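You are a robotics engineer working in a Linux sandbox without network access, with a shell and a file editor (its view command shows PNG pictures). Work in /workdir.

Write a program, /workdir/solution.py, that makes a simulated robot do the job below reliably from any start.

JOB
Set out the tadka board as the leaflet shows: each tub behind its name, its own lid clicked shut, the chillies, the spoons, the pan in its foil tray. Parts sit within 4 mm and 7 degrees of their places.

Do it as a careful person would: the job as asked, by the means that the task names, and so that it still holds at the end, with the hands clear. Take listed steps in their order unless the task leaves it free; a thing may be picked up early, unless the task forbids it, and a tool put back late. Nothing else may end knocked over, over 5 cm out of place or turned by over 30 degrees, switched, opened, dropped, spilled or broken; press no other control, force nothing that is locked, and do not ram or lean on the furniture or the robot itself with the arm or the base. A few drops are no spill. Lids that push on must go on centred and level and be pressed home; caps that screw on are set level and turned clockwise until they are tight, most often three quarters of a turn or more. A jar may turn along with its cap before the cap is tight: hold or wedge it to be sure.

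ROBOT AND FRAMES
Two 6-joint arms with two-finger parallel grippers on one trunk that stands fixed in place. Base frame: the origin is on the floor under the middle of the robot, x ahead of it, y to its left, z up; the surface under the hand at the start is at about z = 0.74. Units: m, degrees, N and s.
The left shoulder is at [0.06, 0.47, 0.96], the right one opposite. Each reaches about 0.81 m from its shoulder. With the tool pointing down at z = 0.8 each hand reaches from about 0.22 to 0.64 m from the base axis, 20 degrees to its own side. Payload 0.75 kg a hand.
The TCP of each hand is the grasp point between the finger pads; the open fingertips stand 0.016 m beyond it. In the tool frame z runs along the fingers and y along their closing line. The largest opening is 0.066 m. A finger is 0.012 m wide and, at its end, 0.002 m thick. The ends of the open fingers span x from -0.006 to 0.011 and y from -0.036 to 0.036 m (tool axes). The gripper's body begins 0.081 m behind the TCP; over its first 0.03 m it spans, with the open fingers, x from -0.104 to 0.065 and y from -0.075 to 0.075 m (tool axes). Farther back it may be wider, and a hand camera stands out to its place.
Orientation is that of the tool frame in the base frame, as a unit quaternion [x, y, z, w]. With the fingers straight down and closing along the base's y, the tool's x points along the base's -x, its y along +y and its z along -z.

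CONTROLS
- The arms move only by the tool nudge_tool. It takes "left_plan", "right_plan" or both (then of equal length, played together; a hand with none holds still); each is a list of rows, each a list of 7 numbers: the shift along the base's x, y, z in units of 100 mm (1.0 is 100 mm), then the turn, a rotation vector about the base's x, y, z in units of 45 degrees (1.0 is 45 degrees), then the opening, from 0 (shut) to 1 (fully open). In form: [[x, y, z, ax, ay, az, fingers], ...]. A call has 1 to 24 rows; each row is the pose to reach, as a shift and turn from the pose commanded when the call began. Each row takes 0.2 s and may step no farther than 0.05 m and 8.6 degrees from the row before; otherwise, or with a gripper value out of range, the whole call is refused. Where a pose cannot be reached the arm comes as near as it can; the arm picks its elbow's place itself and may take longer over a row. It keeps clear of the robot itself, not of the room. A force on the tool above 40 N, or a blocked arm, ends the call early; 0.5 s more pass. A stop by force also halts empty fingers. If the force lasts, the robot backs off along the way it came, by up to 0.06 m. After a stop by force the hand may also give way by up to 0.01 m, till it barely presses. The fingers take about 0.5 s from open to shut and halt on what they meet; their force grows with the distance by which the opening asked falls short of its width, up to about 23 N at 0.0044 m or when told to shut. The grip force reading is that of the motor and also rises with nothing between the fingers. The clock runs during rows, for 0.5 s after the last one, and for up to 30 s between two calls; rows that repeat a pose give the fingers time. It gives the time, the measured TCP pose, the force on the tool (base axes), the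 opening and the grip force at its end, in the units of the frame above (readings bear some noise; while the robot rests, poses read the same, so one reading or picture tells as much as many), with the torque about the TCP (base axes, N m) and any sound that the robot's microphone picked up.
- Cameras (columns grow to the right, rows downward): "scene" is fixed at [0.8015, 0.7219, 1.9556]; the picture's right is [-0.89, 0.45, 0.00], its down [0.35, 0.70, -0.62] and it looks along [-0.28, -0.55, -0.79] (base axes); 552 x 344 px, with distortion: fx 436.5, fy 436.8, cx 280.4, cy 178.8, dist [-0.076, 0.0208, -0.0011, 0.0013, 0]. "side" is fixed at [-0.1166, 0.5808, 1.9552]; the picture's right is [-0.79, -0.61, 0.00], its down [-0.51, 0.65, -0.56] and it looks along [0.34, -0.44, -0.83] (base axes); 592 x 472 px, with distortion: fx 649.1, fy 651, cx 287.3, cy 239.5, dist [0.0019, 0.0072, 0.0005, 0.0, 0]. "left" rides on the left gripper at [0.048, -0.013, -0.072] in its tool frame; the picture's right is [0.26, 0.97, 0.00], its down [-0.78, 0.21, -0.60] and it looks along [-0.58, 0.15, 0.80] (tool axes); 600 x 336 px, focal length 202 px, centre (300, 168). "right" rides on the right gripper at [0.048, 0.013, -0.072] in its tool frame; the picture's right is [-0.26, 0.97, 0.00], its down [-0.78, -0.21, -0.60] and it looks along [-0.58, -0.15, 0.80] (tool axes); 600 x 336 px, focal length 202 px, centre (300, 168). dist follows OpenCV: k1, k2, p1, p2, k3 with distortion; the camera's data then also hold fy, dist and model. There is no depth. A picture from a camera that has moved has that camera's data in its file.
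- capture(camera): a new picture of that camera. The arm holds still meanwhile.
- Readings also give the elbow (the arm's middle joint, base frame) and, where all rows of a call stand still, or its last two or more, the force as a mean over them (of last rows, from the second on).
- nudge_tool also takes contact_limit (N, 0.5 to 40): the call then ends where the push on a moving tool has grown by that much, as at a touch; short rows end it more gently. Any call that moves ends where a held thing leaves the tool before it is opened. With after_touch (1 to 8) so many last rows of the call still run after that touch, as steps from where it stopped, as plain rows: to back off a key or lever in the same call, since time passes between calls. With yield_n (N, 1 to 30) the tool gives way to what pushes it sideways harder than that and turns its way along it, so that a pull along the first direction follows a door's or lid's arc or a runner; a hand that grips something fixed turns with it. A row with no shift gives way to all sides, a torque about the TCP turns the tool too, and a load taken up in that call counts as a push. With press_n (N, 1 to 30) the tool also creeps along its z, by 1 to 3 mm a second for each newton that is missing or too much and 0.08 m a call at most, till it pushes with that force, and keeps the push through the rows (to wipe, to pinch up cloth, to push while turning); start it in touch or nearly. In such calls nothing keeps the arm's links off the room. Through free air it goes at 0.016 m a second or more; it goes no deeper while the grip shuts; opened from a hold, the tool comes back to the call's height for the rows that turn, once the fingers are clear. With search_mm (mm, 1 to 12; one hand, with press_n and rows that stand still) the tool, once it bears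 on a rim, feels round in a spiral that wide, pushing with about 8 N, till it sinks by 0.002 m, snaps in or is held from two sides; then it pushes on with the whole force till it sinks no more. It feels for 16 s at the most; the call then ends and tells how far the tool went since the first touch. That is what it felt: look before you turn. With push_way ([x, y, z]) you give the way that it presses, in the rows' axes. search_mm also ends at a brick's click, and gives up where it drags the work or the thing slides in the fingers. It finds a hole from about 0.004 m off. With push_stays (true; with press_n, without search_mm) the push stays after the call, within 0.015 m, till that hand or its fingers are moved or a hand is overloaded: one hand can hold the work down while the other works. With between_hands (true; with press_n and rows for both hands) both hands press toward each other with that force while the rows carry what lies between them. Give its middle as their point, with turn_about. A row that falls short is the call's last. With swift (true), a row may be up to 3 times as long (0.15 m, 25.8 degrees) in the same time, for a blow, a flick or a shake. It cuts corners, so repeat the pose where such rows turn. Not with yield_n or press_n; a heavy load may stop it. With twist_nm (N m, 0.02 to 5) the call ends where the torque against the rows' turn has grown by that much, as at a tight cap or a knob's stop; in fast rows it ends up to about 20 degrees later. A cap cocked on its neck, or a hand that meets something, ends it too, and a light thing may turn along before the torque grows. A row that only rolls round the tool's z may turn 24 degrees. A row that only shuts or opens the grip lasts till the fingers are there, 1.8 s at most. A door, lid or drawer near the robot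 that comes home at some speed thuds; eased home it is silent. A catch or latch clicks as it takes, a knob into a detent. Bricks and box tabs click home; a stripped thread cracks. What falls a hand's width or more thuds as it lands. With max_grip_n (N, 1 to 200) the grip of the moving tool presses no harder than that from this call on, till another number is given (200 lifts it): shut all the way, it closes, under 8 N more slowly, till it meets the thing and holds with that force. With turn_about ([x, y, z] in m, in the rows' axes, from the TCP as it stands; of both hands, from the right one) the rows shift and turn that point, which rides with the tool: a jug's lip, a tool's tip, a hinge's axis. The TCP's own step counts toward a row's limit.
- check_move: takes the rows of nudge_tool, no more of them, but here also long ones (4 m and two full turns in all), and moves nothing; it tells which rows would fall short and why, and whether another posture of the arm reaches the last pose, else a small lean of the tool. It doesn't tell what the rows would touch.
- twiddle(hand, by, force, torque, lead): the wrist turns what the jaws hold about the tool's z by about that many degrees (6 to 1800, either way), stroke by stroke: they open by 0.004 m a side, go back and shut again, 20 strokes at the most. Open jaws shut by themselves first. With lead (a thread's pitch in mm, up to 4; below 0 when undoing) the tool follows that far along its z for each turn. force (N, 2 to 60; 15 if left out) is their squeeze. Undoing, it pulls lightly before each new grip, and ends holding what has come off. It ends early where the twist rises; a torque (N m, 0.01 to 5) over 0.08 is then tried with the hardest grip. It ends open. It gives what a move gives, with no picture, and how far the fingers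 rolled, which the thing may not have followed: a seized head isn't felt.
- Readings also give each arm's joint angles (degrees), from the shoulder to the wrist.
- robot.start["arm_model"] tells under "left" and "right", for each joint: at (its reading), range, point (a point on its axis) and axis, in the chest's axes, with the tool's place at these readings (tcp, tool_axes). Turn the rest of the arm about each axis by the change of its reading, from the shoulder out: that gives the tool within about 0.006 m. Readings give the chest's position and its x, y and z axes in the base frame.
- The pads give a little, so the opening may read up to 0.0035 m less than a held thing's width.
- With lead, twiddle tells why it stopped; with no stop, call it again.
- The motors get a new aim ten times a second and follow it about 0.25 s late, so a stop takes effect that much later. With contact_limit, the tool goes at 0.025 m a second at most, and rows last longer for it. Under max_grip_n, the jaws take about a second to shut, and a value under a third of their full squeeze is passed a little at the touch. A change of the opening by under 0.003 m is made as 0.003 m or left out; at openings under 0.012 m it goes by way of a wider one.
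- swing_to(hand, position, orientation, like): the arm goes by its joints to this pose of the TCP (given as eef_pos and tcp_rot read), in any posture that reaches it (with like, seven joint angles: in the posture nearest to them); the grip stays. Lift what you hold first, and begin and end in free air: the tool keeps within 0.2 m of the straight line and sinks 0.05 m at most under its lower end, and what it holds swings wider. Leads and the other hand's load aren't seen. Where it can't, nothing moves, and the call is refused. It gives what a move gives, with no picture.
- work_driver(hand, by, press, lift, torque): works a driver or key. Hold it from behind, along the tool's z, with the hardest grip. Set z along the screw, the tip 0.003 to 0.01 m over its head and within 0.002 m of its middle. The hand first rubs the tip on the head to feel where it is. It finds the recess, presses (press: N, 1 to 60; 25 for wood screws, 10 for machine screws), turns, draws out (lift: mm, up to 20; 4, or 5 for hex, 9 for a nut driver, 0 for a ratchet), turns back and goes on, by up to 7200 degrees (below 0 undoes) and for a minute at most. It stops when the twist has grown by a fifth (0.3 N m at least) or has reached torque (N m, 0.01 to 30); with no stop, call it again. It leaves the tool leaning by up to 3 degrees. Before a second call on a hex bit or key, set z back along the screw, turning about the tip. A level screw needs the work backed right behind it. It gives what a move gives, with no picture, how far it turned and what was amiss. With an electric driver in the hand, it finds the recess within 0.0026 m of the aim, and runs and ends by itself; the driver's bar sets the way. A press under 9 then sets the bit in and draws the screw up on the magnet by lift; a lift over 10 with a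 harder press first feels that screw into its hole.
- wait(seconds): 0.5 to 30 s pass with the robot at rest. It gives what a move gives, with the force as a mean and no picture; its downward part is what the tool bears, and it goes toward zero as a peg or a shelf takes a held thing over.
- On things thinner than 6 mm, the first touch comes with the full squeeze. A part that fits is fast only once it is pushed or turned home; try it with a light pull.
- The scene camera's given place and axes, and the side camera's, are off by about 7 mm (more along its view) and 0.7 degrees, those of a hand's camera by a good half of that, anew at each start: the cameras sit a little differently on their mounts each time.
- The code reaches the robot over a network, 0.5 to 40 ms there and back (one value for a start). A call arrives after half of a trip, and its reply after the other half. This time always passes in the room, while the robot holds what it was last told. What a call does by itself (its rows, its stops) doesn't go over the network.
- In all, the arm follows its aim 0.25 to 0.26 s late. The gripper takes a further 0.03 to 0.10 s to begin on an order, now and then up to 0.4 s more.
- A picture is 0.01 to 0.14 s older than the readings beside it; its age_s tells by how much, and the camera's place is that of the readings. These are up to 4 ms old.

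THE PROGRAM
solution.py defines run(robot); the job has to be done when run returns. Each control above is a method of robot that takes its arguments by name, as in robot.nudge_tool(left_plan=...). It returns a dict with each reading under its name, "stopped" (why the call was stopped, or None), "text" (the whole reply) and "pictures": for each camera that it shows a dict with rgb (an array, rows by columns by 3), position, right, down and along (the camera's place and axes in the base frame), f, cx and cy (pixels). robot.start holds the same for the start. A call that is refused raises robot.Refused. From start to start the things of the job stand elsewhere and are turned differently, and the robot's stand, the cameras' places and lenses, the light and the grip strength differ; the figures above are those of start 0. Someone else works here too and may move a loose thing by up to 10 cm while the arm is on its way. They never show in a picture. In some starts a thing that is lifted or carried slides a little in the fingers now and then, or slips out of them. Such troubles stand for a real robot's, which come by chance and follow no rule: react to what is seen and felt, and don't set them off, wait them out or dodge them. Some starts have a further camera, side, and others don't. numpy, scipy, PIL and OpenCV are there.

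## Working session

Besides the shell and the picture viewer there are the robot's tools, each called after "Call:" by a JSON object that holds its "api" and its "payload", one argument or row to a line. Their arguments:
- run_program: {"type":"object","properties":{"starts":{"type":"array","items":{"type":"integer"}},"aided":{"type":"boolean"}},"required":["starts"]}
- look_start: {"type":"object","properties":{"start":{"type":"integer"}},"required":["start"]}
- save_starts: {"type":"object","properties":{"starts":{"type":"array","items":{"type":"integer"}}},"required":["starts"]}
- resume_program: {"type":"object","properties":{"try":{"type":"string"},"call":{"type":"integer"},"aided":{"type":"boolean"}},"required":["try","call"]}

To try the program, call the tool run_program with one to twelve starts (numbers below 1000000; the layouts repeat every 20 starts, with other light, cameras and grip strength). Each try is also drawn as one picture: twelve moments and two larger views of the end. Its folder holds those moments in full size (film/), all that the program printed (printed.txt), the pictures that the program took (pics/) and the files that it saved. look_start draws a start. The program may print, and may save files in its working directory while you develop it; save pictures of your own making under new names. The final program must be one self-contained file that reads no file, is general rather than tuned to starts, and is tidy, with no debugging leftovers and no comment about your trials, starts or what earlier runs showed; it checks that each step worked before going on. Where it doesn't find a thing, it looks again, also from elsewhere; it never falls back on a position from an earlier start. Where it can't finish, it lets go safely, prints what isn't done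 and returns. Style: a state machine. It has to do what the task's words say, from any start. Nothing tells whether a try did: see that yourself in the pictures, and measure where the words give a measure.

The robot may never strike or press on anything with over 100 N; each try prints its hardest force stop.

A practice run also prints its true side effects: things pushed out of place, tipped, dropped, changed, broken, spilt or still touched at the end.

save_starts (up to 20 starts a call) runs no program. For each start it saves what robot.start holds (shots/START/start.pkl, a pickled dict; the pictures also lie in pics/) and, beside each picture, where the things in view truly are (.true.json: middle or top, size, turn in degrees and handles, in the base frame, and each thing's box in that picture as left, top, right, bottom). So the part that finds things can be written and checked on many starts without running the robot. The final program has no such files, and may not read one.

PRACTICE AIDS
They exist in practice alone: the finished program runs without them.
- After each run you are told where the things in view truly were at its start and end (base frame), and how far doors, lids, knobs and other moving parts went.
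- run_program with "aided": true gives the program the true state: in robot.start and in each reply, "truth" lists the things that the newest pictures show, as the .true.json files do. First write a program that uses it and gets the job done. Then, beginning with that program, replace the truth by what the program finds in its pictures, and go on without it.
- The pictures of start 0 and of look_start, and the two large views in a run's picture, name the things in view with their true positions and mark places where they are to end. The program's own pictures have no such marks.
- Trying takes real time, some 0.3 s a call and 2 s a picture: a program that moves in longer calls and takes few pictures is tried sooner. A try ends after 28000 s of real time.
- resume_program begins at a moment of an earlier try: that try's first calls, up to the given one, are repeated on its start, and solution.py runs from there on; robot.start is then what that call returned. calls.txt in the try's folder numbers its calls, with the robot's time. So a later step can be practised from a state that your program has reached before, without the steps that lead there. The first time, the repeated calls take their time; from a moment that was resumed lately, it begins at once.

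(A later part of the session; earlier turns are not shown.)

View /workdir/view/p.png

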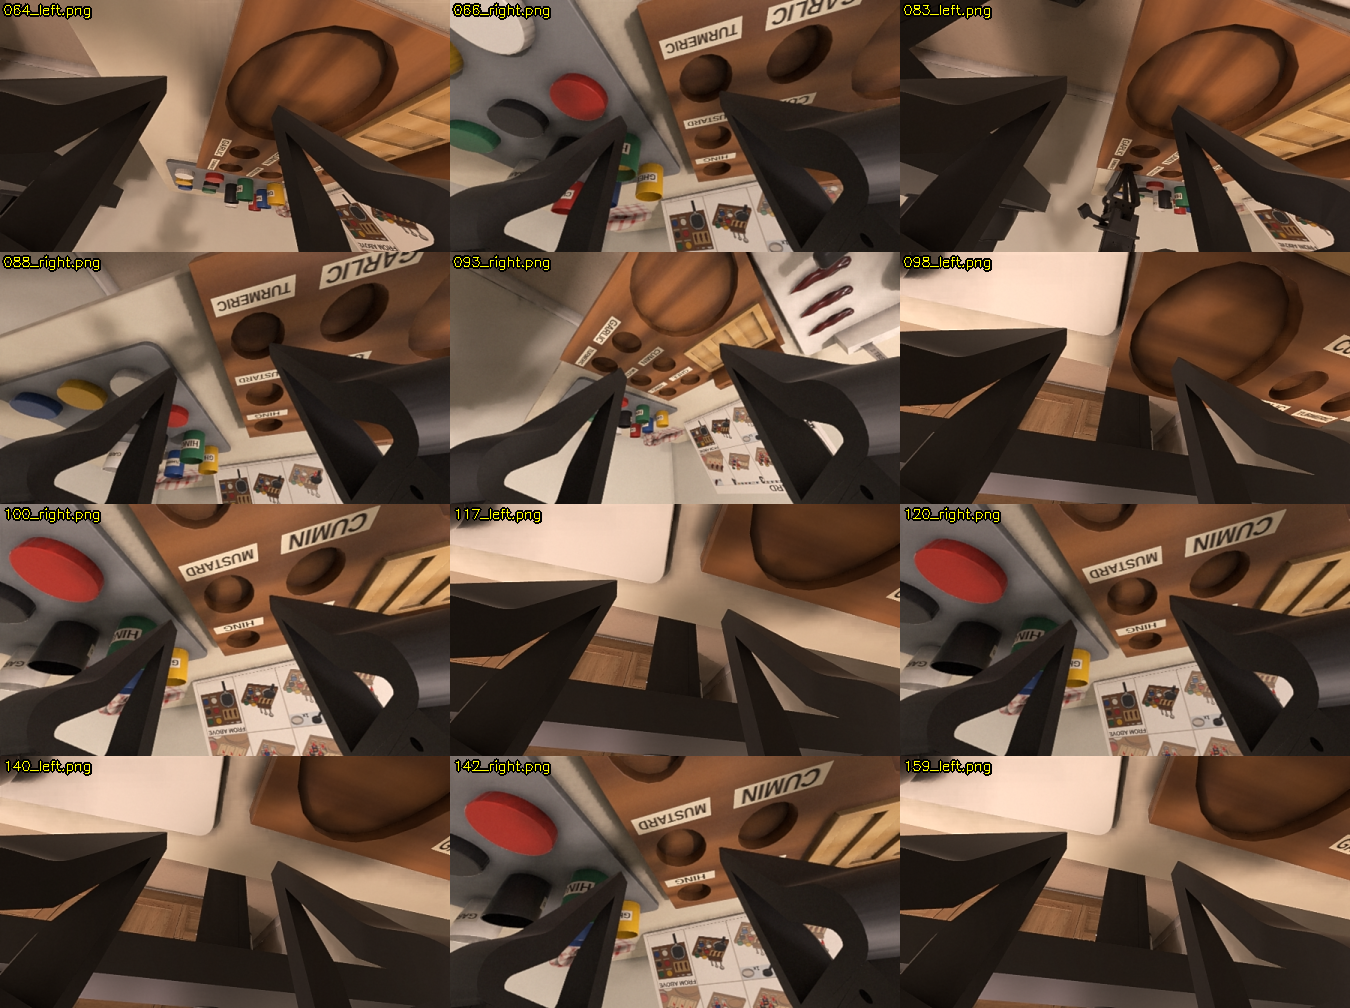

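```bash
cd /workdir/dev; grep -n "class Fit" -A28 ../src/20_vision.py; grep -n "def fit_outline" -A62 ../src/20_vision.py; sed -n 40,104p ../src/30_arm.py; sed -n 28,45p ../src/25_board.py
```

```text
269:class Fit:
270-    """A fitted pose, how many edge points were in sight and matched, the spread of its twist,
271-    and how unlikely it was beforehand."""
272-    place: np.ndarray
273-    centre: np.ndarray
274-    seen: int = 0
275-    matched: int = 0
276-    painted: float = 0.0
277-    covariance: np.ndarray = field(default_factory=lambda: np.eye(6))
278-    surprise: float = 0.0
279-
280-    @property
281-    def share(self):
282-        return self.matched / max(1, self.seen)
283-
284-    @property
285-    def merit(self):
286-        return self.matched * self.share - self.surprise
287-
288-
289-def spread(turn, shift):
290-    """A covariance of a twist from its standard deviations."""
291-    return np.diag(np.r_[np.broadcast_to(turn, 3), np.broadcast_to(shift, 3)] ** 2 + 1e-14)
292-
293-
294-def spread_along(axes, degrees, millimetres):
295-    """The same, from deviations about and along these axes."""
296-    turn = np.kron(np.eye(2), axes)
297-    return turn @ spread(np.array(degrees) * DEG, np.array(millimetres) * MM) @ turn.T
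300:def fit_outline(views, shape, guess, prior, centre=None, search=0, solids=(), tries=1):
301-    """Fits a thing's pose; shape(eye) is its outline in its own frame. Searches in the first view."""
302-    centre = guess[:3, 3] if centre is None else centre
303-    information = np.linalg.inv(prior)
304-
305-    def in_sight(view, place):
306-        outline = shape(apply(inverse(place), view.eye)).placed(place)
307-        return outline[view.sees(outline.points, solids)]
308-
309-    def refine(twist, reaches):
310-        for reach in reaches:
311-            offsets, jacobians, colours = [], [], []
312-            for view in views:
313-                outline = in_sight(view, twisted(guess, twist, centre))
314-                offset, across = find_edges(view, outline, reach)
315-                offsets.append(offset)
316-                jacobians.append(edge_jacobian(view, outline.points, across, centre + twist[3:]))
317-                colours.append(view.painted(outline.paint, view.project(outline.points) + 2.5 * across))
318-            offsets = np.concatenate(offsets)
319-            seen, found = len(offsets), np.isfinite(offsets)
320-            if seen < 8:
321-                return Fit(guess, centre)
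322-            offsets, jacobian = offsets[found], np.vstack(jacobians)[found]
323-            step, scale = np.zeros(6), max(0.4, reach / 4)
324-            for _ in range(4):
325-                weighted = jacobian.T / (1 + ((offsets - jacobian @ step) / scale) ** 2) / (4 * scale ** 2)
326-                normal = weighted @ jacobian + information
327-                step = np.linalg.solve(normal, weighted @ offsets - information @ twist)
328-            twist = twist + step
329-        leeway = np.maximum(0.9, 0.7 * MM * np.linalg.norm(jacobian[:, 3:], axis=1))
330-        matched = int((np.abs(offsets - jacobian @ step) < leeway).sum())
331-        return Fit(twisted(guess, twist, centre), centre + twist[3:], seen, matched,
332-                   np.concatenate(colours).mean(), np.linalg.inv(normal), min(10.0, twist @ information @ twist / 2))
333-
334-    outline = in_sight(views[0], guess)
335-    if search == 0 or len(outline) < 8:
336-        return refine(np.zeros(6), (4, 3, 2.5, 2))
337-    points = np.repeat(outline.thinned(20).points, 2, 0)
338-    directions = np.tile(np.eye(2), (len(points) // 2, 1))
339-    jacobian = edge_jacobian(views[0], points, directions, centre)
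340-    gain = np.linalg.solve(jacobian.T @ jacobian / 25 + information, jacobian.T @ directions / 25)
341-    reaches = (7, 5, 4, 3, 2, 2) if search > 12 else (4, 3, 2.5, 2, 2)
342-    fits = [refine(gain @ shift, reaches) for shift in best_shifts(views[0], outline, search, tries)]
343-    return max(fits, key=lambda fit: fit.merit)
344-
345-
346-def sweep(view, slopes, outline, origins, yaws):
347-    """The summed agreement of the outline set at each origin and yaw, and how much of it is in sight."""
348-    axes = view.camera[:3, :3]
349-    cos, sin = (np.float32(f(yaws))[:, None] for f in (np.cos, np.sin))
350-
351-    def turned(vectors):
352-        parts = (vectors * (1, 1, 0), np.cross(UP, vectors), vectors * UP)
353-        level, quarter, upright = (np.float32(part @ axes).T[:, None] for part in parts)
354-        return level * cos + quarter * sin + upright
355-
356-    x, y, z = turned(outline.points) + np.float32((origins - view.eye) @ axes).T[:, :, None]
357-    z = np.maximum(z, 0.002)
358-    x, y = x / z, y / z
359-    (ax, ay, az), (ix, iy, iz) = turned(outline.along), turned(outline.inward)
360-    across = np.stack([ay - y * az, x * az - ax], -1)
361-    side = np.sign(across[..., 0] * (ix - x * iz) + across[..., 1] * (iy - y * iz))
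362-    across *= (side / (np.hypot(across[..., 0], across[..., 1]) + 1e-6))[..., None]
        mount = np.r_[[0.4 * DEG] * 3, 4 * MM, 4 * MM, 7 * MM]
        self.covariance = np.diag(np.r_[joints, base, mount, joints, base, mount, 1, 1, 1] ** 2)
        self.loosen_board(0.0)

    def errors(self, hand):
        """The joint offsets, the base's twist and the mount's twist."""
        return self.state[self.FIRST[hand]:][:18].reshape(3, 6)

    @property
    def board(self):
        x, y, yaw = self.state[self.BOARD]
        return pose([x, y, BOARD_TOP], rot_z(yaw))

    def loosen_board(self, shift, place=None):
        """Keeps what was learnt so far, but allows that the board has moved by about this much."""
        if place is not None:
            self.state[self.BOARD] = place[0, 3], place[1, 3], yaw_of(place)
        self.covariance[self.BOARD, self.BOARD] += np.diag([shift, shift, shift / 0.15]) ** 2
        self.prior, self.information, self.sightings = self.state.copy(), np.linalg.inv(self.covariance), []

    def base(self, hand):
        return twisted(np.eye(4), self.errors(hand)[1], shoulder(hand))

    def tool(self, hand, q):
        return self.base(hand) @ forward(hand, q + self.errors(hand)[0])[0]

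    def joints(self, hand, tool):
        return joints_for(hand, inverse(self.base(hand)) @ tool) - self.errors(hand)[0]

    def mount(self, hand):
        return twisted(self.mounts[hand], self.errors(hand)[2], self.mounts[hand][:3, 3])

    def camera(self, hand, q):
        return self.tool(hand, q) @ self.mount(hand)

    def camera_jacobian(self, hand, q, mount_only=False):
        tool, joints = forward(hand, q + self.errors(hand)[0])
        eye = self.camera(hand, q)[:3, 3]
        jacobian = np.zeros((6, len(self.state)))
        block = jacobian[:, self.FIRST[hand]:][:, :18]
        block[:, 12:] = np.kron(np.eye(2), tool[:3, :3])
        if not mount_only:
            block[:, :6] = lever(eye - tool[:3, 3]) @ joints
            block[:, 6:12] = lever(eye - shoulder(hand))
            jacobian[:, self.BOARD] = -lever(eye - self.board[:3, 3])[:, [3, 4, 2]]
        return jacobian

    def doubt(self, hand, q):
        """The covariance of the camera's twist against the board."""
        jacobian = self.camera_jacobian(hand, q)
        return jacobian @ self.covariance @ jacobian.T

    def learn(self, view, fit, mount_only=False):
        """Takes in the board, or the hand's own fingers, as fitted in a view."""
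        hand, q, carry = view.hand, view.q, lever(view.eye - fit.centre)
        noise = 2 * carry @ fit.covariance @ carry.T + spread(0.08 * DEG, 0.3 * MM)
        if not mount_only:
            miss = twist_between(self.camera(hand, q), self.board @ inverse(fit.place) @ view.camera)
            if miss @ np.linalg.solve(self.doubt(hand, q) + noise, miss) > 60:
                self.loosen_board(norm(miss[3:]) + 0.15 * norm(miss[:3]))
        else:
            turn = np.kron(np.eye(2), self.tool(hand, q)[:3, :3])
            noise = turn @ noise @ turn.T
        self.sightings.append((hand, q, mount_only, inverse(fit.place) @ view.camera, np.linalg.inv(noise)))
        for round_ in range(3):
    for x, y in WELLS.values():
        outline.arc((x, y, 0), WELL_RADIUS, 30, FALLS)
        outline.rectangle(x - 0.0282, x + 0.0282, y - 0.04, y - 0.0267, 0, 4.5 * MM, RISES)
    outline.arc((*RECESS, 0), RECESS_RADIUS, 60, FALLS)
    outline.rectangle(-0.1354, -0.0108, 0.011, 0.093, TRAY_TOP, 6 * MM, RISES)
    for x in GROOVES:
        outline.rectangle(x - 0.013, x + 0.0128, GROOVE_Y - 0.0352, GROOVE_Y + 0.0352, TRAY_TOP, 6 * MM, FALLS)
    outline.rectangle(-0.1353, -0.0109, 0.103, 0.1248, RAIL_TOP, 4 * MM)
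    for x in SLOTS:
        outline.rectangle(x - 0.0073, x + 0.0073, SLOT_Y - 0.0019, SLOT_Y + 0.0019, RAIL_TOP, 2.4 * MM, FALLS)
    return outline


BOARD_OUTLINE = make_board_outline()


def board_shape(eye):
    return BOARD_OUTLINE[~RAIL.hides(eye, BOARD_OUTLINE.points, -0.3 * MM)]
```

```bash
cd /workdir/dev; cat > t_alias.py <<'EOF'
from util import *
out=[]
for run in ('079_start140','079_start146','079_start155'):
    R,L,F=rec(run); j=snap(run,0); sc=j.scene
    for n,r in enumerate(R):
        if 'camera' not in r or r['board'] is None or n%2: continue
        v=vw(run,n+1)
        for t in (*sc.parts,sc.holder): t.place=r['places'][t.name]
        solids=sc.loose_solids(); d=spread(1.2*DEG,5*MM)
        fs=[fit_outline([v],sc.board.shape,r['board']@pose((x,y,0)),d,v.eye,30,solids,3) for x,y in ((0,0),(0,.08),(0,-.08),(.072,0),(-.072,0))]
        ok=lambda f: f.share>.65 and f.seen>=(60 if f.share>.8 else 120)
        out.append([(f.share,f.seen,ok(f),f.merit) for f in fs])
o=np.array(out); np.save('alias.npy',o)
print(len(o),'true ok',o[:,0,2].mean(),'true share pct',np.percentile(o[o[:,0,1]>120,0,0],[2,10,25,50,75]),'seen pct',np.percentile(o[:,0,1],[5,10,25,50]))
for k in range(1,5): print(k,'alias ok',o[:,k,2].mean().round(3),np.percentile(o[o[:,k,1]>60,k,0],[50,90,99]),'alias seen<200',(o[:,k,1]<200).mean().round(2))
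EOF
time python3 t_alias.py
```

```text
230 true ok 0.8391304347826087 true share pct [0.8  0.86 0.91 0.95 0.98] seen pct [  0.   28.2 109.5 183. ]
1 alias ok 0.043 [0.4  0.63 0.75] alias seen<200 0.53
2 alias ok 0.048 [0.43 0.63 0.82] alias seen<200 0.56
3 alias ok 0.009 [0.42 0.54 0.65] alias seen<200 0.54
4 alias ok 0.009 [0.37 0.52 0.68] alias seen<200 0.5
real	1m50.030s
user	1m49.820s
sys	0m0.410s
```

```bash
cd /workdir/dev; cat > pp.py <<'EOF'
"""pp.py RUN first last [step] [scale]: a sheet of a run's own pictures"""
import sys,glob,os,cv2,numpy as np
a,b=int(sys.argv[2]),int(sys.argv[3]); st=int(sys.argv[4]) if len(sys.argv)>4 else 1; k=float(sys.argv[5]) if len(sys.argv)>5 else .55
fs=sorted([f for f in glob.glob(f'/workdir/runs/{sys.argv[1]}/pics/*.png') if '/000_' not in f],key=lambda f:int(os.path.basename(f).split('_')[0]))
ims=[]
for n,f in list(enumerate(fs))[a:b:st]:
    im=cv2.resize(cv2.imread(f)[::-1,::-1],None,fx=k,fy=k,interpolation=cv2.INTER_AREA).copy(); t=f'{n} '+os.path.basename(f)[:-4]; cv2.putText(im,t,(3,14),0,.45,(0,0,0),3); cv2.putText(im,t,(3,14),0,.45,(0,255,255),1); ims.append(im)
c=int(1400//ims[0].shape[1])
while len(ims)%c: ims.append(ims[0]*0)
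cv2.imwrite('/workdir/view/p.png',np.vstack([np.hstack(ims[i:i+c]) for i in range(0,len(ims),c)])); print(len(fs))
EOF
python3 pp.py 082_start202 20 44
```

```text
207
```

View /workdir/view/p.png

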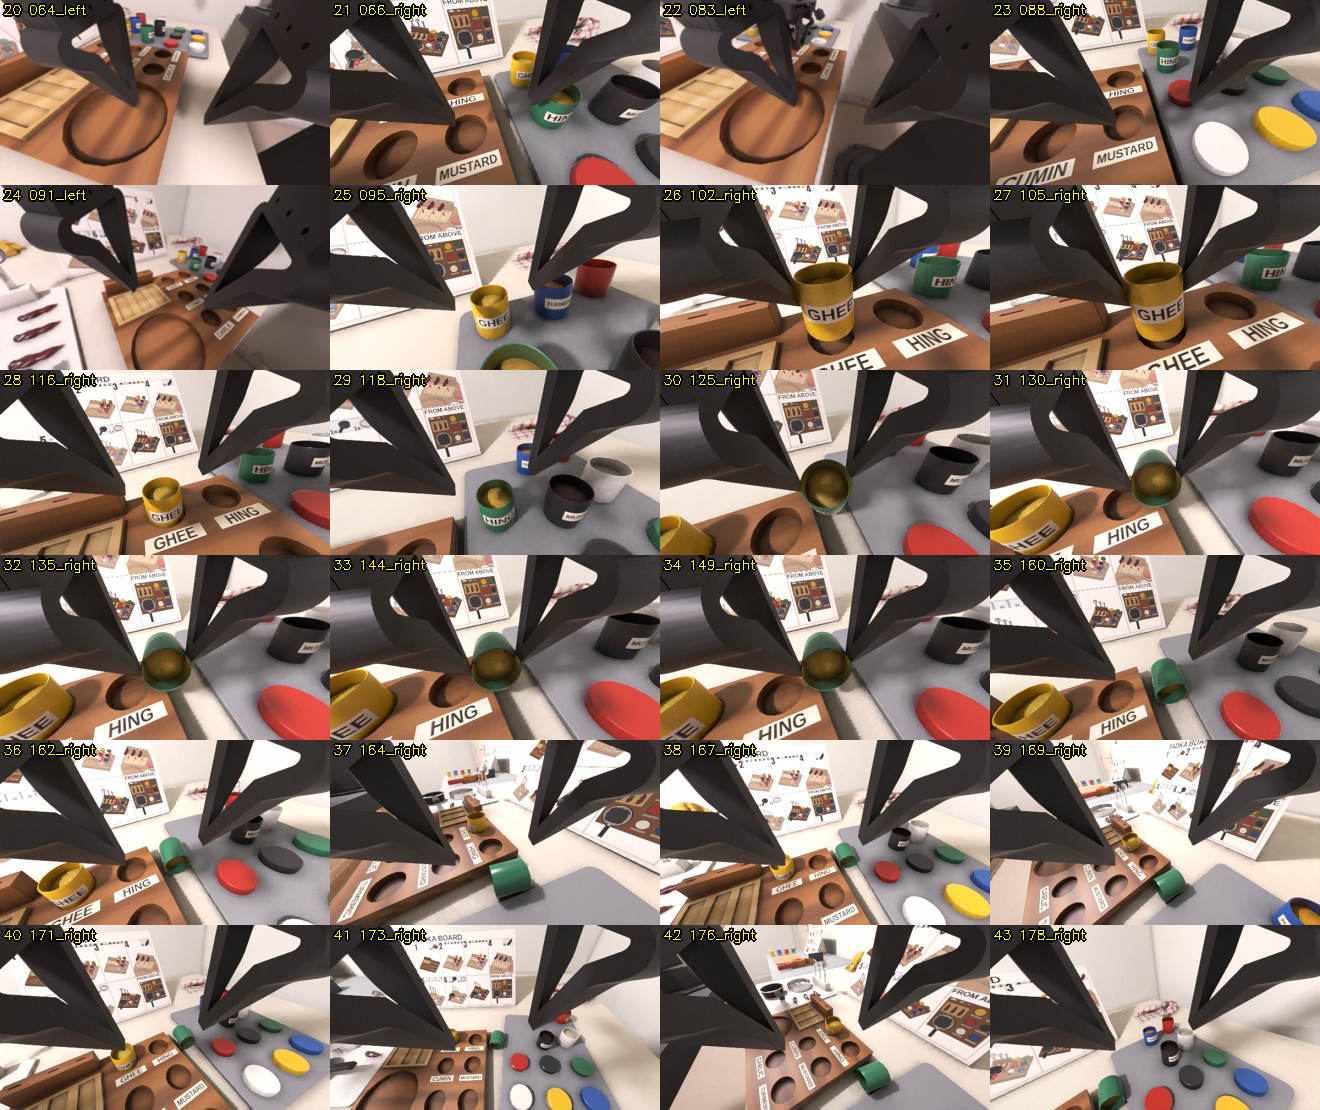

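```bash
cd /workdir/runs/082_start202; python3 - <<'EOF'
import json,glob,os,numpy as np
fs=sorted([f for f in glob.glob('pics/*.json') if '/000_' not in f and 'true' not in f],key=lambda f:int(os.path.basename(f).split('_')[0]))
for n in range(25,37):
    d=json.load(open(fs[n])); print(n,os.path.basename(fs[n]),np.round(d['position'],3),np.round(d['along'],2),np.round(d['right'],2))
EOF
grep -n capture calls.txt | sed -n 29,37p | cut -d' ' -f1,2 | tr '\n' ' '; echo; sed -n 98,116p calls.txt | tr '\n' ';'; cd /workdir/dev; python3 pp.py 082_start202 29 33 1 1.1
```

```text
25 095_right.json [ 0.511 -0.178  0.868] [ 0.88 -0.18 -0.43] [0.28 0.95 0.17]
26 102_right.json [ 0.427 -0.013  0.862] [ 0.89 -0.17 -0.43] [0.26 0.95 0.18]
27 105_right.json [ 0.431 -0.01   0.851] [ 0.88 -0.2  -0.43] [0.3  0.94 0.18]
28 116_right.json [ 0.404 -0.014  0.876] [ 0.89 -0.17 -0.42] [0.27 0.94 0.18]
29 118_right.json [ 0.451 -0.177  0.896] [ 0.81 -0.15 -0.57] [0.28 0.95 0.14]
30 125_right.json [ 0.448 -0.098  0.876] [ 0.8  -0.19 -0.57] [0.31 0.94 0.12]
31 130_right.json [ 0.429 -0.073  0.869] [ 0.81 -0.14 -0.57] [0.27 0.95 0.15]
32 135_right.json [ 0.434 -0.08   0.867] [ 0.81 -0.15 -0.57] [0.28 0.95 0.14]
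33 144_right.json [ 0.434 -0.083  0.862] [ 0.8  -0.16 -0.58] [0.29 0.95 0.14]
34 149_right.json [ 0.438 -0.085  0.866] [ 0.8  -0.16 -0.58] [0.29 0.95 0.14]
35 160_right.json [ 0.421 -0.087  0.894] [ 0.8  -0.17 -0.58] [0.29 0.95 0.13]
36 162_right.json [ 0.39  -0.074  0.906] [ 0.79 -0.21 -0.58] [0.35 0.93 0.14]
97:97 184.5 99:99 186.8 105:105 193.7 110:110 196.9 115:115 199.9 123:123 206.5 128:128 209.4 138:138 218.1 140:140 219.2 
98 186.8 s nudge_tool;99 186.8 s capture;100 187.8 s nudge_tool;101 189.7 s nudge_tool;102 190.8 s nudge_tool;103 191.9 s nudge_tool;104 193.7 s nudge_tool;105 193.7 s capture;106 194.5 s nudge_tool;107 195.2 s nudge_tool;108 195.9 s nudge_tool;109 196.9 s nudge_tool;110 196.9 s capture;111 197.7 s nudge_tool;112 198.4 s nudge_tool;113 199.1 s nudge_tool;114 199.9 s nudge_tool;115 199.9 s capture;116 200.8 s nudge_tool;207
```

View /workdir/view/p.png

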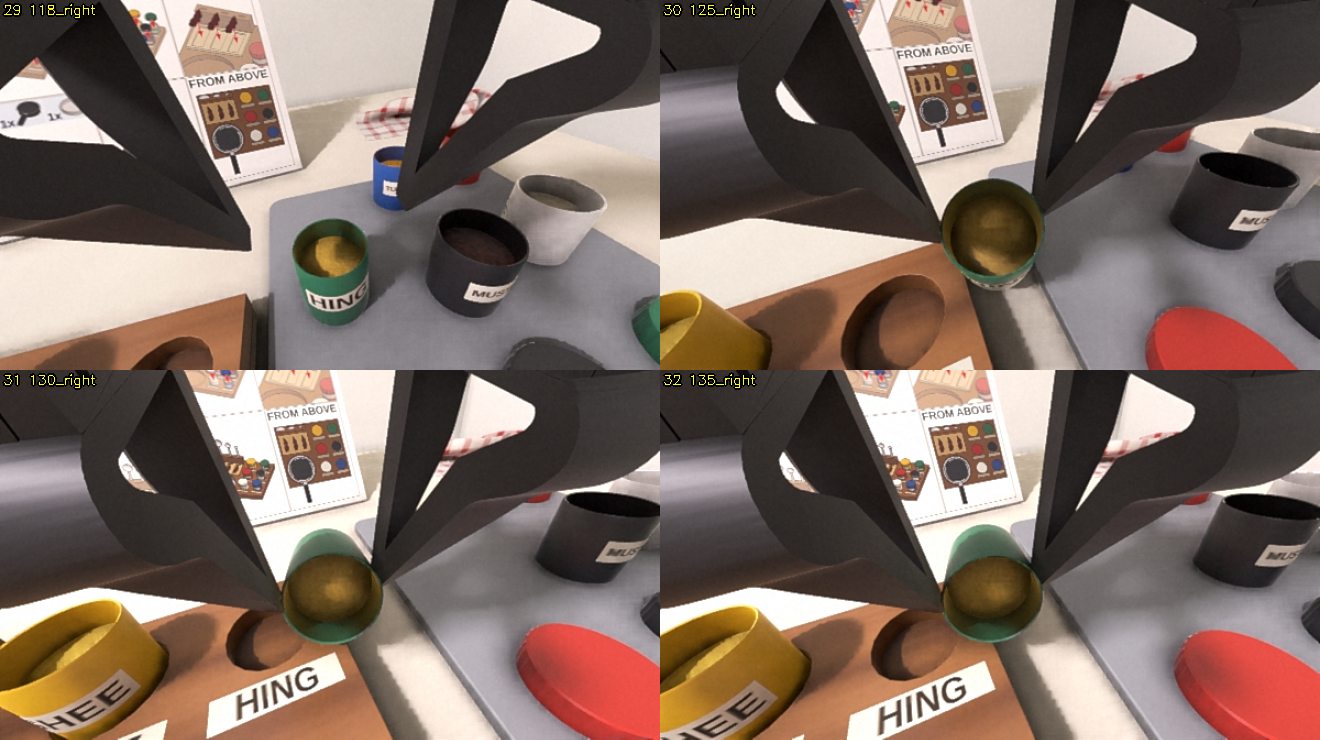

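```bash
cd /workdir/runs; python3 - <<'EOF'
import re,glob,numpy as np,collections
rows=collections.defaultdict(list)
for f in sorted(glob.glob('07[5-9]_*/log.txt')):
    cur=None;first=False
    for l in open(f):
        m=re.match(r'([A-Z_]+) (.*?) ?#',l)
        if m: st,cur=m.groups(); first=st=='SET_DOWN'; continue
        m=re.match(r'  held p(\d+) ([\d.]+)/(\d+) r\[(.*?)\] s\[(.*?)\] w ([\d.]+)',l)
        if m and first:
            first=False; r=np.array(m.group(4).split(),float); s=np.array(m.group(5).split(),float)
            rows[cur.split()[-1]].append((f[:-8],cur,int(m.group(1)),float(m.group(2)),int(m.group(3)),r,s,m.group(6)))
for k,v in rows.items():
    sh=np.array([x[3] for x in v]); print(k,len(v),'share pct',np.percentile(sh,[2,10,50]).round(2),'|r|',np.percentile([np.linalg.norm(x[5]) for x in v],[50,90,98]).round(1),'|s|',np.percentile([np.linalg.norm(x[6]) for x in v],[50,90,98]).round(1))
    for x in v:
        if k!='tray' and (x[3]<.62 or np.linalg.norm(x[5])>7 or np.linalg.norm(x[6])>6): print('   ',*x)
EOF
```

```text
tub 225 share pct [0.62 0.7  0.86] |r| [1.2 2.5 4.6] |s| [1.2 2.2 3. ]
    075_start82 mustard tub 48 0.6 43 [ 0.5  1.2 -0.1] [ 1.1 -0.  -1.6] 40.8
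    075_start91 hing tub 33 0.6 43 [-1.3  0.5 -3.8] [-0.5  0.1 -1. ] 40.9
    075_start97 cumin tub 36 0.87 47 [ 0.1  0.9 -0.1] [ 4.4 -0.2 10.9] 40.8
    077_start129 hing tub 31 0.6 43 [-0.1  0.9  0.1] [-0.5  0.  -0.3] 40.9
    079_start152 hing tub 38 0.6 42 [0. 0. 0.] [0. 0. 0.] 41.0
lid 223 share pct [0.6  0.7  0.93] |r| [0.8 1.9 3.6] |s| [0.8 1.8 2.6]
    075_start85 black lid 68 0.61 46 [ 0.3 -3.1 -0.1] [ 0.2  0.2 -0.3] 46.3
    075_start95 red lid 64 0.59 46 [0. 0. 0.] [0. 0. 0.] 46.2
    077_start122 red lid 80 0.48 33 [0. 0. 0.] [0. 0. 0.] 46.1
    077_start134 green lid 70 0.27 26 [0. 0. 0.] [0. 0. 0.] 46.6
    079_start152 black lid 83 0.61 31 [-0.   0.5  0. ] [-0.8  0.1  0.3] 46.4
    079_start155 white lid 79 0.59 32 [0. 0. 0.] [0. 0. 0.] 46.6
    079_start156 white lid 76 0.59 32 [0. 0. 0.] [0. 0. 0.] 45.8
    079_start159 black lid 73 0.61 31 [-0.1 -0.6  0. ] [-0.   0.   0.4] 46.1
chilli 140 share pct [0.71 0.81 0.88] |r| [1.4 2.2 3. ] |s| [0.5 1.2 1.9]
spoon 109 share pct [0.86 0.89 0.93] |r| [1.  2.5 3.6] |s| [1.  2.6 4.5]
    079_start151 large spoon 118 0.96 69 [0.4 4.3 0.1] [7.  0.1 4.1] 9.7
tray 67 share pct [0.53 0.7  0.93] |r| [3.6 5.6 7.2] |s| [2.4 6.1 7.3]
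pan 45 share pct [0.82 0.85 0.89] |r| [0.8 1.4 4.9] |s| [0.9 1.5 2.2]
```

```bash
cd /workdir/dev; python3 - <<'EOF'
from ed import sub
sub('45_','''        view.camera, fit = calibration.camera(view.hand, view.q), None
        if board.place is not None:
            doubt = 2 * calibration.doubt(view.hand, view.q) + spread(1 * DEG, 4 * MM)
            fit = fit_outline([view], board.shape, board.place, doubt, view.eye, 30, solids, 3)
            if fit.seen < (60 if fit.share > 0.8 else 120 if fit.share > 0.65 else 200):
                return False
        if fit is None or fit.share <= 0.65:
            fit = find(board, [view], [], TABLE_AREA if fit is None else area_round(board.centre, 0.14))
            if fit is None or fit.seen < 200:
                return False
            calibration.loosen_board(0.1, fit.place)
        calibration.learn(view, fit)
''','''        view.camera, known = calibration.camera(view.hand, view.q), board.place is not None
        fit = Fit(np.eye(4), view.eye)
        if known:
            doubt = 2 * calibration.doubt(view.hand, view.q) + spread(1 * DEG, 4 * MM)
            fit = fit_outline([view], board.shape, board.place, doubt, view.eye, 30, solids, 3)
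        if not known or fit.share < 0.82 and fit.seen > 100:
            moved = find(board, [view], [], area_round(board.centre, 0.14) if known else TABLE_AREA)
            if moved and moved.seen >= (120 if known and moved.share > 0.8 else 200) and moved.merit > 1.4 * fit.merit:
                fit = moved
                calibration.loosen_board(0.1, fit.place)
        if fit.share <= 0.65 or fit.seen < (60 if fit.share > 0.8 else 120):
            return False
        calibration.learn(view, fit)
''')
sub('60_','''        self.tries[State.BRING_BOARD] += 1
        board, planner = self.scene.board, BoardPlanner(self.scene, self.arms)
        way = planner.way()
''','''        board = self.scene.board
        self.tries[State.BRING_BOARD] += 1
        if self.tries[State.BRING_BOARD] > 1:
            self.park(*self.arms[1:])
            self.look_at(board.place[:3, 3] + (0, 0.02, 0), -50 * DEG, 0.26)
        planner = BoardPlanner(self.scene, self.arms)
        way = planner.way()
''')
sub('60_','''        self.park(*self.arms[1:])
        self.look_at(board.place[:3, 3] + (0, 0.02, 0), -50 * DEG, 0.26)
        return State.CHOOSE
''','''        return State.CHOOSE
''')
sub('60_','if self.tries[State.BRING_BOARD] < 5 and','if self.tries[State.BRING_BOARD] < MOST_TRIES and')
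sub('50_','sags = [2 * MM + 0.1 * norm(point - FINGERTIP) for point in load]','sags = [SLIDE + 0.1 * norm(point - FINGERTIP) for point in load]')
sub('50_','STANDOFF = 0.05\n','STANDOFF = 0.05\nSLIDE = 10 * MM                                 # how far a carried thing may sink in the fingers\n')
EOF
grep -n "def silhouette" -A32 ../src/20_vision.py; grep -n "class Paint" -A28 ../src/20_vision.py; grep -n "class View" -A75 ../src/20_vision.py; sed -n 132,147p util.py
```

```text
70:    def silhouette(self, clouds, eye, spacing, step=EITHER):
71-        """Adds the contour, as seen from the eye, of a body made of these convex clouds of points."""
72-        sight = unit(np.vstack(clouds).mean(0) - eye)
73-        sideways = unit(np.cross(sight, (0.48, 0.6, 0.64)))
74-        axes = np.array([sideways, np.cross(sight, sideways), sight]).T
75-
76-        def flatten(points):
77-            local = (points - eye) @ axes
78-            return local[:, :2] / np.maximum(local[:, 2:], 0.01)
79-
80-        rings = [cloud[cv2.convexHull(flatten(cloud).astype(np.float32), returnPoints=False)[:, 0]]
81-                 for cloud in clouds]
82-        for ring in rings:
83-            sides = np.roll(ring, -1, 0) - ring
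84-            lengths = np.linalg.norm(np.cross(sides, unit(ring - eye)), axis=1) + 1e-9
85-            ends = np.cumsum(lengths)
86-            marks = np.arange(0.5 * spacing, ends[-1], spacing)
87-            side = np.searchsorted(ends, marks)
88-            points = ring[side] + sides[side] * (1 - (ends[side] - marks) / lengths[side])[:, None]
89-            keep = np.ones(len(points), bool)
90-            for other in (flatten(other) for other in rings if other is not ring):
91-                edges, offsets = np.roll(other, -1, 0) - other, flatten(points)[:, None] - other
92-                keep &= (edges[:, 0] * offsets[..., 1] - edges[:, 1] * offsets[..., 0]).min(1) < 0
93-            self.add(points[keep], unit(sides[side][keep]), unit(ring.mean(0) - points[keep]), step)
94-        return self
95-
96-    def placed(self, matrix):
97-        turn = matrix[:3, :3].T
98-        return Outline(self.paint, np.column_stack([apply(matrix, self.points), self.along @ turn,
99-                                                    self.inward @ turn, self.step]))
100-
101-
102-class Solid:
7:class Paint:
8-    """The mix of colour channels that rises into a thing, its hues, its saturations and a clear step."""
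9-    channel: tuple = (0.0, 0.6, 0.4)
10-    hue: tuple = (-180, 180)
11-    saturation: tuple = (0.0, 1.0)
12-    contrast: float = 0.12
13-
14-
15-PLAIN = Paint()
16-PALE = Paint(saturation=(0.0, 0.2), contrast=0.04)
17-GREY_ON_WOOD = Paint((-1.0, 0.0, 1.0), saturation=(0.0, 0.2))
18-PAINTS = {"yellow": Paint((0.0, 0.7, -0.7), (37, 68), (0.4, 1.0)),
19-          "green": Paint((-0.7, 0.7, 0.0), (85, 185), (0.18, 1.0)),
20-          "red": Paint((0.7, -0.7, 0.0), (-20, 13), (0.4, 1.0)),
21-          "blue": Paint((-0.7, 0.0, 0.7), (200, 265), (0.2, 1.0)),
22-          "black": Paint((-1.1, -0.1, 0.55), saturation=(0.0, 0.22), contrast=0.08),
23-          "white": Paint((0.0, 0.4, 0.6), saturation=(0.0, 0.14)),
24-          "maroon": Paint((0.45, -0.95, 0.5), (-30, 12), (0.15, 0.8), 0.05)}
25-RISES, FALLS, EITHER = 1.0, -1.0, 0.0
26-
27-
28-class Outline:
29-    """Sample points of edges, each with its direction, its inner side and how the channel steps there."""
30-
31-    def __init__(self, paint=PLAIN, rows=None):
32-        self.paint = paint
33-        self.rows = np.zeros((0, 10)) if rows is None else rows
34-
35-    points = property(lambda self: self.rows[:, 0:3])
138:class View:
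139-    """A picture with the camera's pose. Its colour cast is taken from the dark grey fingers."""
140-
141-    def __init__(self, picture, camera, hand=None, q=None):
142-        self.camera, self.hand, self.q = camera, hand, q
143-        self.rgb = picture["rgb"].astype(np.float32)
144-        self.smooth = cv2.GaussianBlur(self.rgb, (0, 0), 0.7)
145-        colours = self.smooth[::3, ::3].reshape(-1, 3) + 4
146-        dark = colours[np.argsort(colours.max(1))[:len(colours) // 5]]
147-        grey = np.median(dark / dark.mean(1, keepdims=True), 0)
148-        self.hsv = cv2.cvtColor(np.minimum((self.smooth + 4) / grey, 255 / grey.max()), cv2.COLOR_RGB2HSV)
149-        self.focal = float(picture["f"])
150-        self.centre = np.array([picture["cx"], picture["cy"]], float) - 0.5
151-        self.free = np.zeros(self.rgb.shape[:2], np.uint8)
152-        self.free[2:-2, 2:-2] = 1
153-
154-    @property
155-    def eye(self):
156-        return self.camera[:3, 3]
157-
158-    def project(self, points):
159-        local = (np.asarray(points) - self.eye) @ self.camera[:3, :3]
160-        depth = np.maximum(local[..., 2:], 0.002)
161-        return np.clip(local[..., :2] / depth * self.focal + self.centre, -8000, 8000)
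162-
163-    @staticmethod
164-    def sample(image, pixels, how=cv2.INTER_LINEAR, border=cv2.BORDER_REPLICATE):
165-        flat = pixels.reshape(-1, 2).astype(np.float32)
166-        grid = np.vstack([flat, np.zeros((256 - len(flat) % 256, 2), np.float32)]).reshape(-1, 256, 2)
167-        values = cv2.remap(image, grid, None, how, borderMode=border).reshape(-1, *image.shape[2:])
168-        return values[:len(flat)].reshape(pixels.shape[:-1] + image.shape[2:])
169-
170-    def shows(self, pixels):
171-        return self.sample(self.free, pixels, cv2.INTER_NEAREST, cv2.BORDER_CONSTANT) > 0
172-
173-    def cover(self, points, margin=3):
174-        """Leaves out the part of the picture that the hull of these points takes up."""
175-        hull = cv2.convexHull(np.rint(self.project(points)).astype(np.int32))
176-        cv2.fillConvexPoly(self.free, hull, 0)
177-        cv2.polylines(self.free, [hull], True, 0, 2 * margin + 1)
178-
179-    def painted(self, paint, pixels=None):
180-        """Which pixels have the paint's colour."""
181-        hsv = self.hsv if pixels is None else self.sample(self.hsv, pixels, cv2.INTER_NEAREST)
182-        hue, saturation = (hsv[..., 0] - paint.hue[0]) % 360, hsv[..., 1]
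183-        return ((hue <= paint.hue[1] - paint.hue[0]) & (saturation >= paint.saturation[0])
184-                & (saturation <= paint.saturation[1]))
185-
186-    def slopes(self, paint, blur):
187-        """The steps of the paint's channel to the right and downward, softened for a coarse search."""
188-        level = cv2.GaussianBlur(np.log(self.rgb + 14) @ np.float32(paint.channel), (0, 0), blur)
189-        size = 2 * round(1.5 * blur) + 1
190-        near = cv2.dilate(self.painted(paint).astype(np.uint8), np.ones((size, size), np.uint8)) & self.free
191-        down, right = np.gradient(level)
192-        return np.dstack([right, down]) * (near * np.float32(2.5 * blur / paint.contrast))[..., None]
193-
194-    def normals(self, outline):
195-        """Where the edge points appear, and the direction across each edge toward its inside."""
196-        pixels = self.project(outline.points)
197-        along = unit(self.project(outline.points + 1e-4 * outline.along) - pixels)
198-        across = np.c_[along[:, 1], -along[:, 0]]
199-        inward = self.project(outline.points + 1e-4 * outline.inward) - pixels
200-        return pixels, across * np.where((across * inward).sum(1) < 0, -1, 1)[:, None]
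201-
202-    def sees(self, points, solids=(), margin=1.5 * MM):
203-        keep = self.shows(self.project(points)) & ((points - self.eye) @ self.camera[:3, 2] > 0.02)
204-        for solid in solids:
205-            keep &= ~solid.hides(self.eye, points, margin)
206-        return keep
207-
208-
209-def agreement(slopes, across, step):
210-    """From 0 to 1, how well coarse slopes answer edges with these normals and steps."""
211-    rise = slopes[..., 0] * across[..., 0] + slopes[..., 1] * across[..., 1]
212-    skew = slopes[..., 0] * across[..., 1] - slopes[..., 1] * across[..., 0]
213-    rise = np.maximum(np.where(step == EITHER, np.abs(rise), rise * np.float32(step)) - np.abs(skew), 0)
def near_views(V,p,d,n=9): return sorted([v for v in V if v.shows(v.project(p)) and norm(v.eye-p)<d],key=lambda v:norm(v.eye-p))[:n]
def pics(run,ns,name='p',cols=3,k=1.0,gamma=.8,crop=None):
    C=list(captures(run)); ims=[]
    for n in ns:
        im=upright((255*(C[n-1][2]['rgb']/255)**gamma).astype(np.uint8))
        if crop: im=im[crop[1]:crop[3],crop[0]:crop[2]]
        im=cv2.resize(im,None,fx=k,fy=k,interpolation=cv2.INTER_CUBIC); text(im,str(n)); ims.append(im)
    sheet(name,ims,cols)
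_CAP={}
def rec(run):
    """calibrated views of a traced run, numbered from 1 as in log.txt"""
    if len(run)==3: run=os.path.basename(glob.glob(f'/workdir/runs/{run}_*')[0])
    if run not in _CAP: _CAP[run]=(pickle.load(open(f'/workdir/runs/{run}/rec.pkl','rb')),pickle.load(open(f'/workdir/runs/{run}/log.pkl','rb')),[f for f in sorted(glob.glob(f'/workdir/runs/{run}/pics/*.png'),key=lambda f:int(os.path.basename(f).split('_')[0])) if not os.path.basename(f).startswith('000_')])
    return _CAP[run]
def vw(run,n,cal=None):
    R,L,F=rec(run); r=R[n-1]; p=dict(L[r['call']][2]['pictures'][r['hand']]); p['rgb']=cv2.imread(F[n-1-len(R)])[...,::-1].copy()
```

```bash
cd /workdir/dev; cat > t_ly.py <<'EOF'
from util import *
import re
def lying_cases():
    out=[]
    for d in sorted(glob.glob('/workdir/runs/081_*')):
        run=os.path.basename(d); R,L,F=rec(run); S=pickle.load(open(d+'/snap.pkl','rb'))
        for l in open(d+'/log.txt'):
            m=re.match(r'  DROPPED (.*? tub) #(\d+)',l)
            if not m: continue
            name,c=m.group(1),int(m.group(2)); k=[i for i,s in enumerate(S) if s[0]>=c][0]
            ns=[n+1 for n,r in enumerate(R) if r['call']>c and r['part']==name and 'camera' in r][:3]
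            T=[t for n in ns for t in L[R[n-1]['call']][2].get('truth') or [] if t['name']==name]
            if T: out.append((run,k,name,ns,T[-1]))
    return out
if __name__=='__main__':
    C=lying_cases(); pickle.dump(C,open('lycases.pkl','wb')); ims=[]
    for run,k,name,ns,T in C:
        if T['tilt']<60: continue
        j=snap(run,k); sc=j.scene; tub=[t for t in sc.tubs if t.name==name][0]; vs=[vw(run,n) for n in ns]; c=np.array(T['centre'])
        g=likely_places(tub,vs,sc.blinds(tub),tub.rests[0],MAT_TOP,area_round(tub.last_seen,.15),6)
        print(run[-3:],name,T['tilt'],'from last',round(norm((c-tub.last_seen)[:2])/MM),[round(norm((p[:3,3]-c)[:2])/MM) for p in g])
        for v in vs:
            im=closeup(v,c,.12,150)[0]; text(im,run[-3:]+name[:4]); ims.append(im)
    sheet('p',ims,9)
EOF
python3 t_ly.py
```

```text
180 cumin tub 90 from last 36 [6, 148]
181 cumin tub 90 from last 50 [147, 11, 161, 4]
181 garlic tub 90 from last 64 [141, 4, 194, 213, 177, 88]
182 garlic tub 90 from last 57 [126, 6, 121, 199, 156, 162]
182 mustard tub 90 from last 42 [126, 10, 135, 57, 125, 149]
183 turmeric tub 83 from last 55 [1, 149, 156]
187 turmeric tub 65 from last 21 [6]
188 hing tub 72 from last 12 [4]
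191 cumin tub 89 from last 63 [152, 9, 24]
191 mustard tub 90 from last 144 [221, 141, 219, 12, 12, 144]
```

View /workdir/view/p.png

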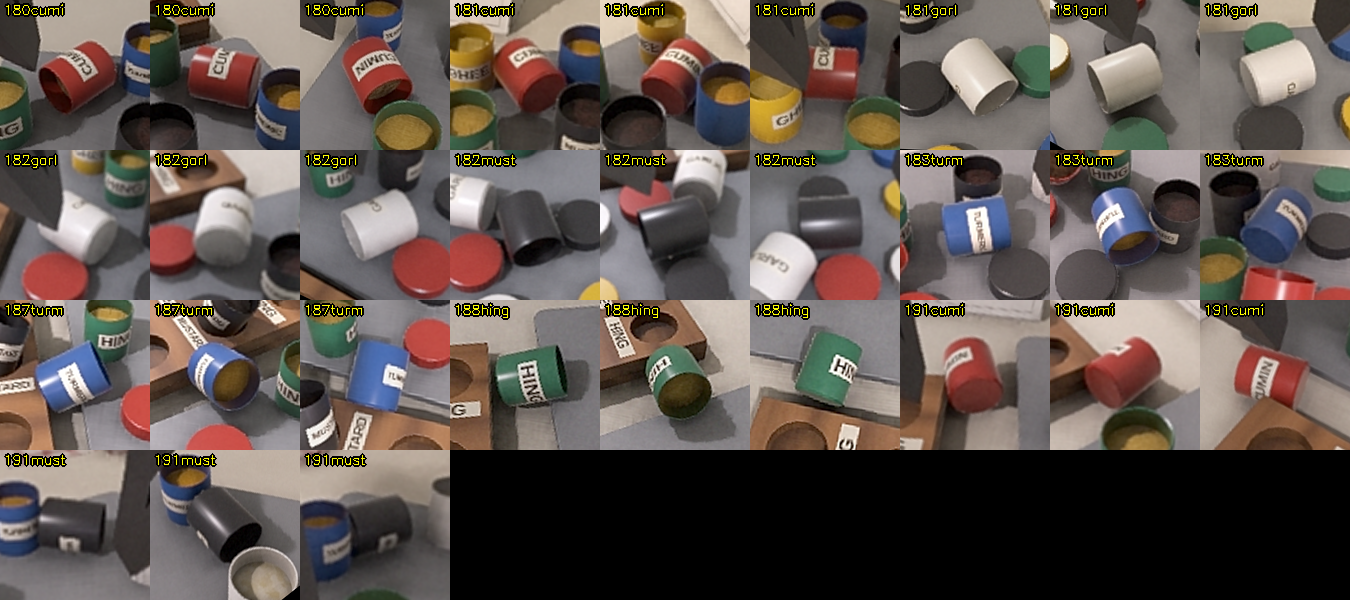

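```bash
cd /workdir/dev; cat > t_ly2.py <<'EOF'
from util import *
C=pickle.load(open('lycases.pkl','rb')); ims=[]
LY=pose((-23.85*MM,0,20.75*MM),rot_y(math.pi/2))
DISC=rings(*[(r,0) for r in (4,8,11,14,16.5)],count=24)
def ends(place,views,solids):
    out=[]
    for h,s in ((0,-1),(47.7*MM,1)):
        pts=apply(place,DISC+h*UP); o=[]
        for v in views:
            f=s*place[:3,2]@unit(v.eye-pts.mean(0)); k=v.sees(pts,solids)
            if f>.2 and k.mean()>.6:
                l=np.log(v.sample(v.rgb,v.project(pts[k]))+14); o.append(f'{f:.2f}:{np.mean(np.diff(np.percentile(l,[15,85],axis=0),axis=0)):.2f}')
        out.append(o)
    return out
for run,k,name,ns,T in C:
    if T['tilt']<60: continue
    j=snap(run,k); sc=j.scene; tub=[t for t in sc.tubs if t.name==name][0]; vs=[vw(run,n) for n in ns]; c=np.array(T['centre']); so=sc.blinds(tub); t0=time.time()
    g=likely_places(tub,vs,so,tub.rests[0],MAT_TOP,area_round(tub.last_seen,.15),6); res=[]
    for p in g:
        f=max((fit_thing(tub,pose(p[:3,3],rot_z(t*DEG))@LY,vs,so,16,spread(12*DEG,7*MM)) for t in range(0,180,30)),key=lambda f:f.merit); res.append(f)
    f=max(res,key=lambda f:f.merit*(f.painted>.35))
    print(run[-3:],name,T['tilt'],' '.join(f'{x.share:.2f}/{x.seen}p{x.painted:.1f}' for x in res),'err',((apply(f.place,tub.middle)-c)/MM).round(),'tilt',round(tilt_of(f.place)/DEG),ends(f.place,vs,so),f'{time.time()-t0:.1f}s')
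    for v in vs:
        im,pr=closeup(v,c,.12,150); dots(im,pr(tub.shape(apply(inverse(f.place),v.eye)).placed(f.place).points),1); dots(im,pr(apply(f.place,[[0,0,.0477]])),1,(255,0,255),3); text(im,run[-3:]+name[:4]); ims.append(im)
sheet('p',ims,9)
EOF
python3 t_ly2.py
```

```text
180 cumin tub 90 0.85/149p0.9 0.28/92p0.4 err [-0. -1.  0.] tilt 89 [[], ['0.41:0.31', '0.53:0.82']] 0.9s
181 cumin tub 90 0.27/113p0.4 0.80/121p0.8 0.30/115p0.4 0.79/121p0.8 err [ 0. -4.  0.] tilt 94 [['0.68:0.17', '0.60:0.15'], []] 1.8s
181 garlic tub 90 0.26/19p0.6 0.80/166p1.0 0.25/20p1.0 0.46/46p1.0 0.47/38p0.8 0.20/154p0.6 err [-2. -3.  0.] tilt 91 [['0.34:0.15'], ['0.23:0.26']] 1.8s
182 garlic tub 90 0.33/110p1.0 0.91/143p1.0 0.29/78p0.8 0.00/0p0.0 0.62/16p1.0 0.60/15p1.0 err [-2. -2.  1.] tilt 89 [['0.38:0.23', '0.71:0.31'], ['0.23:0.13']] 1.4s
182 mustard tub 90 0.42/52p0.4 0.66/163p1.0 0.54/56p0.4 0.34/161p0.9 0.35/111p0.6 0.55/64p0.5 err [-3. -1. -1.] tilt 87 [['0.44:0.70'], []] 2.2s
183 turmeric tub 83 0.66/163p0.9 0.65/40p0.7 0.46/57p0.6 err [-2. -1. -0.] tilt 97 [['0.55:0.50'], ['0.54:0.09']] 0.9s
187 turmeric tub 65 0.59/158p0.8 err [-2.  1. -0.] tilt 112 [['0.77:0.64'], []] 0.5s
188 hing tub 72 0.61/176p0.8 err [-1. -6. -0.] tilt 106 [['0.78:0.61'], []] 0.5s
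191 cumin tub 89 0.27/161p0.4 0.79/151p0.8 0.74/150p0.8 err [0. 4. 1.] tilt 91 [[], ['0.69:0.17', '0.46:0.22']] 1.3s
191 mustard tub 90 0.47/47p0.4 0.27/101p0.6 0.52/56p0.5 0.61/152p1.0 0.61/152p1.0 0.28/165p0.9 err [1. 1. 0.] tilt 89 [['0.44:0.14'], []] 2.0s
```

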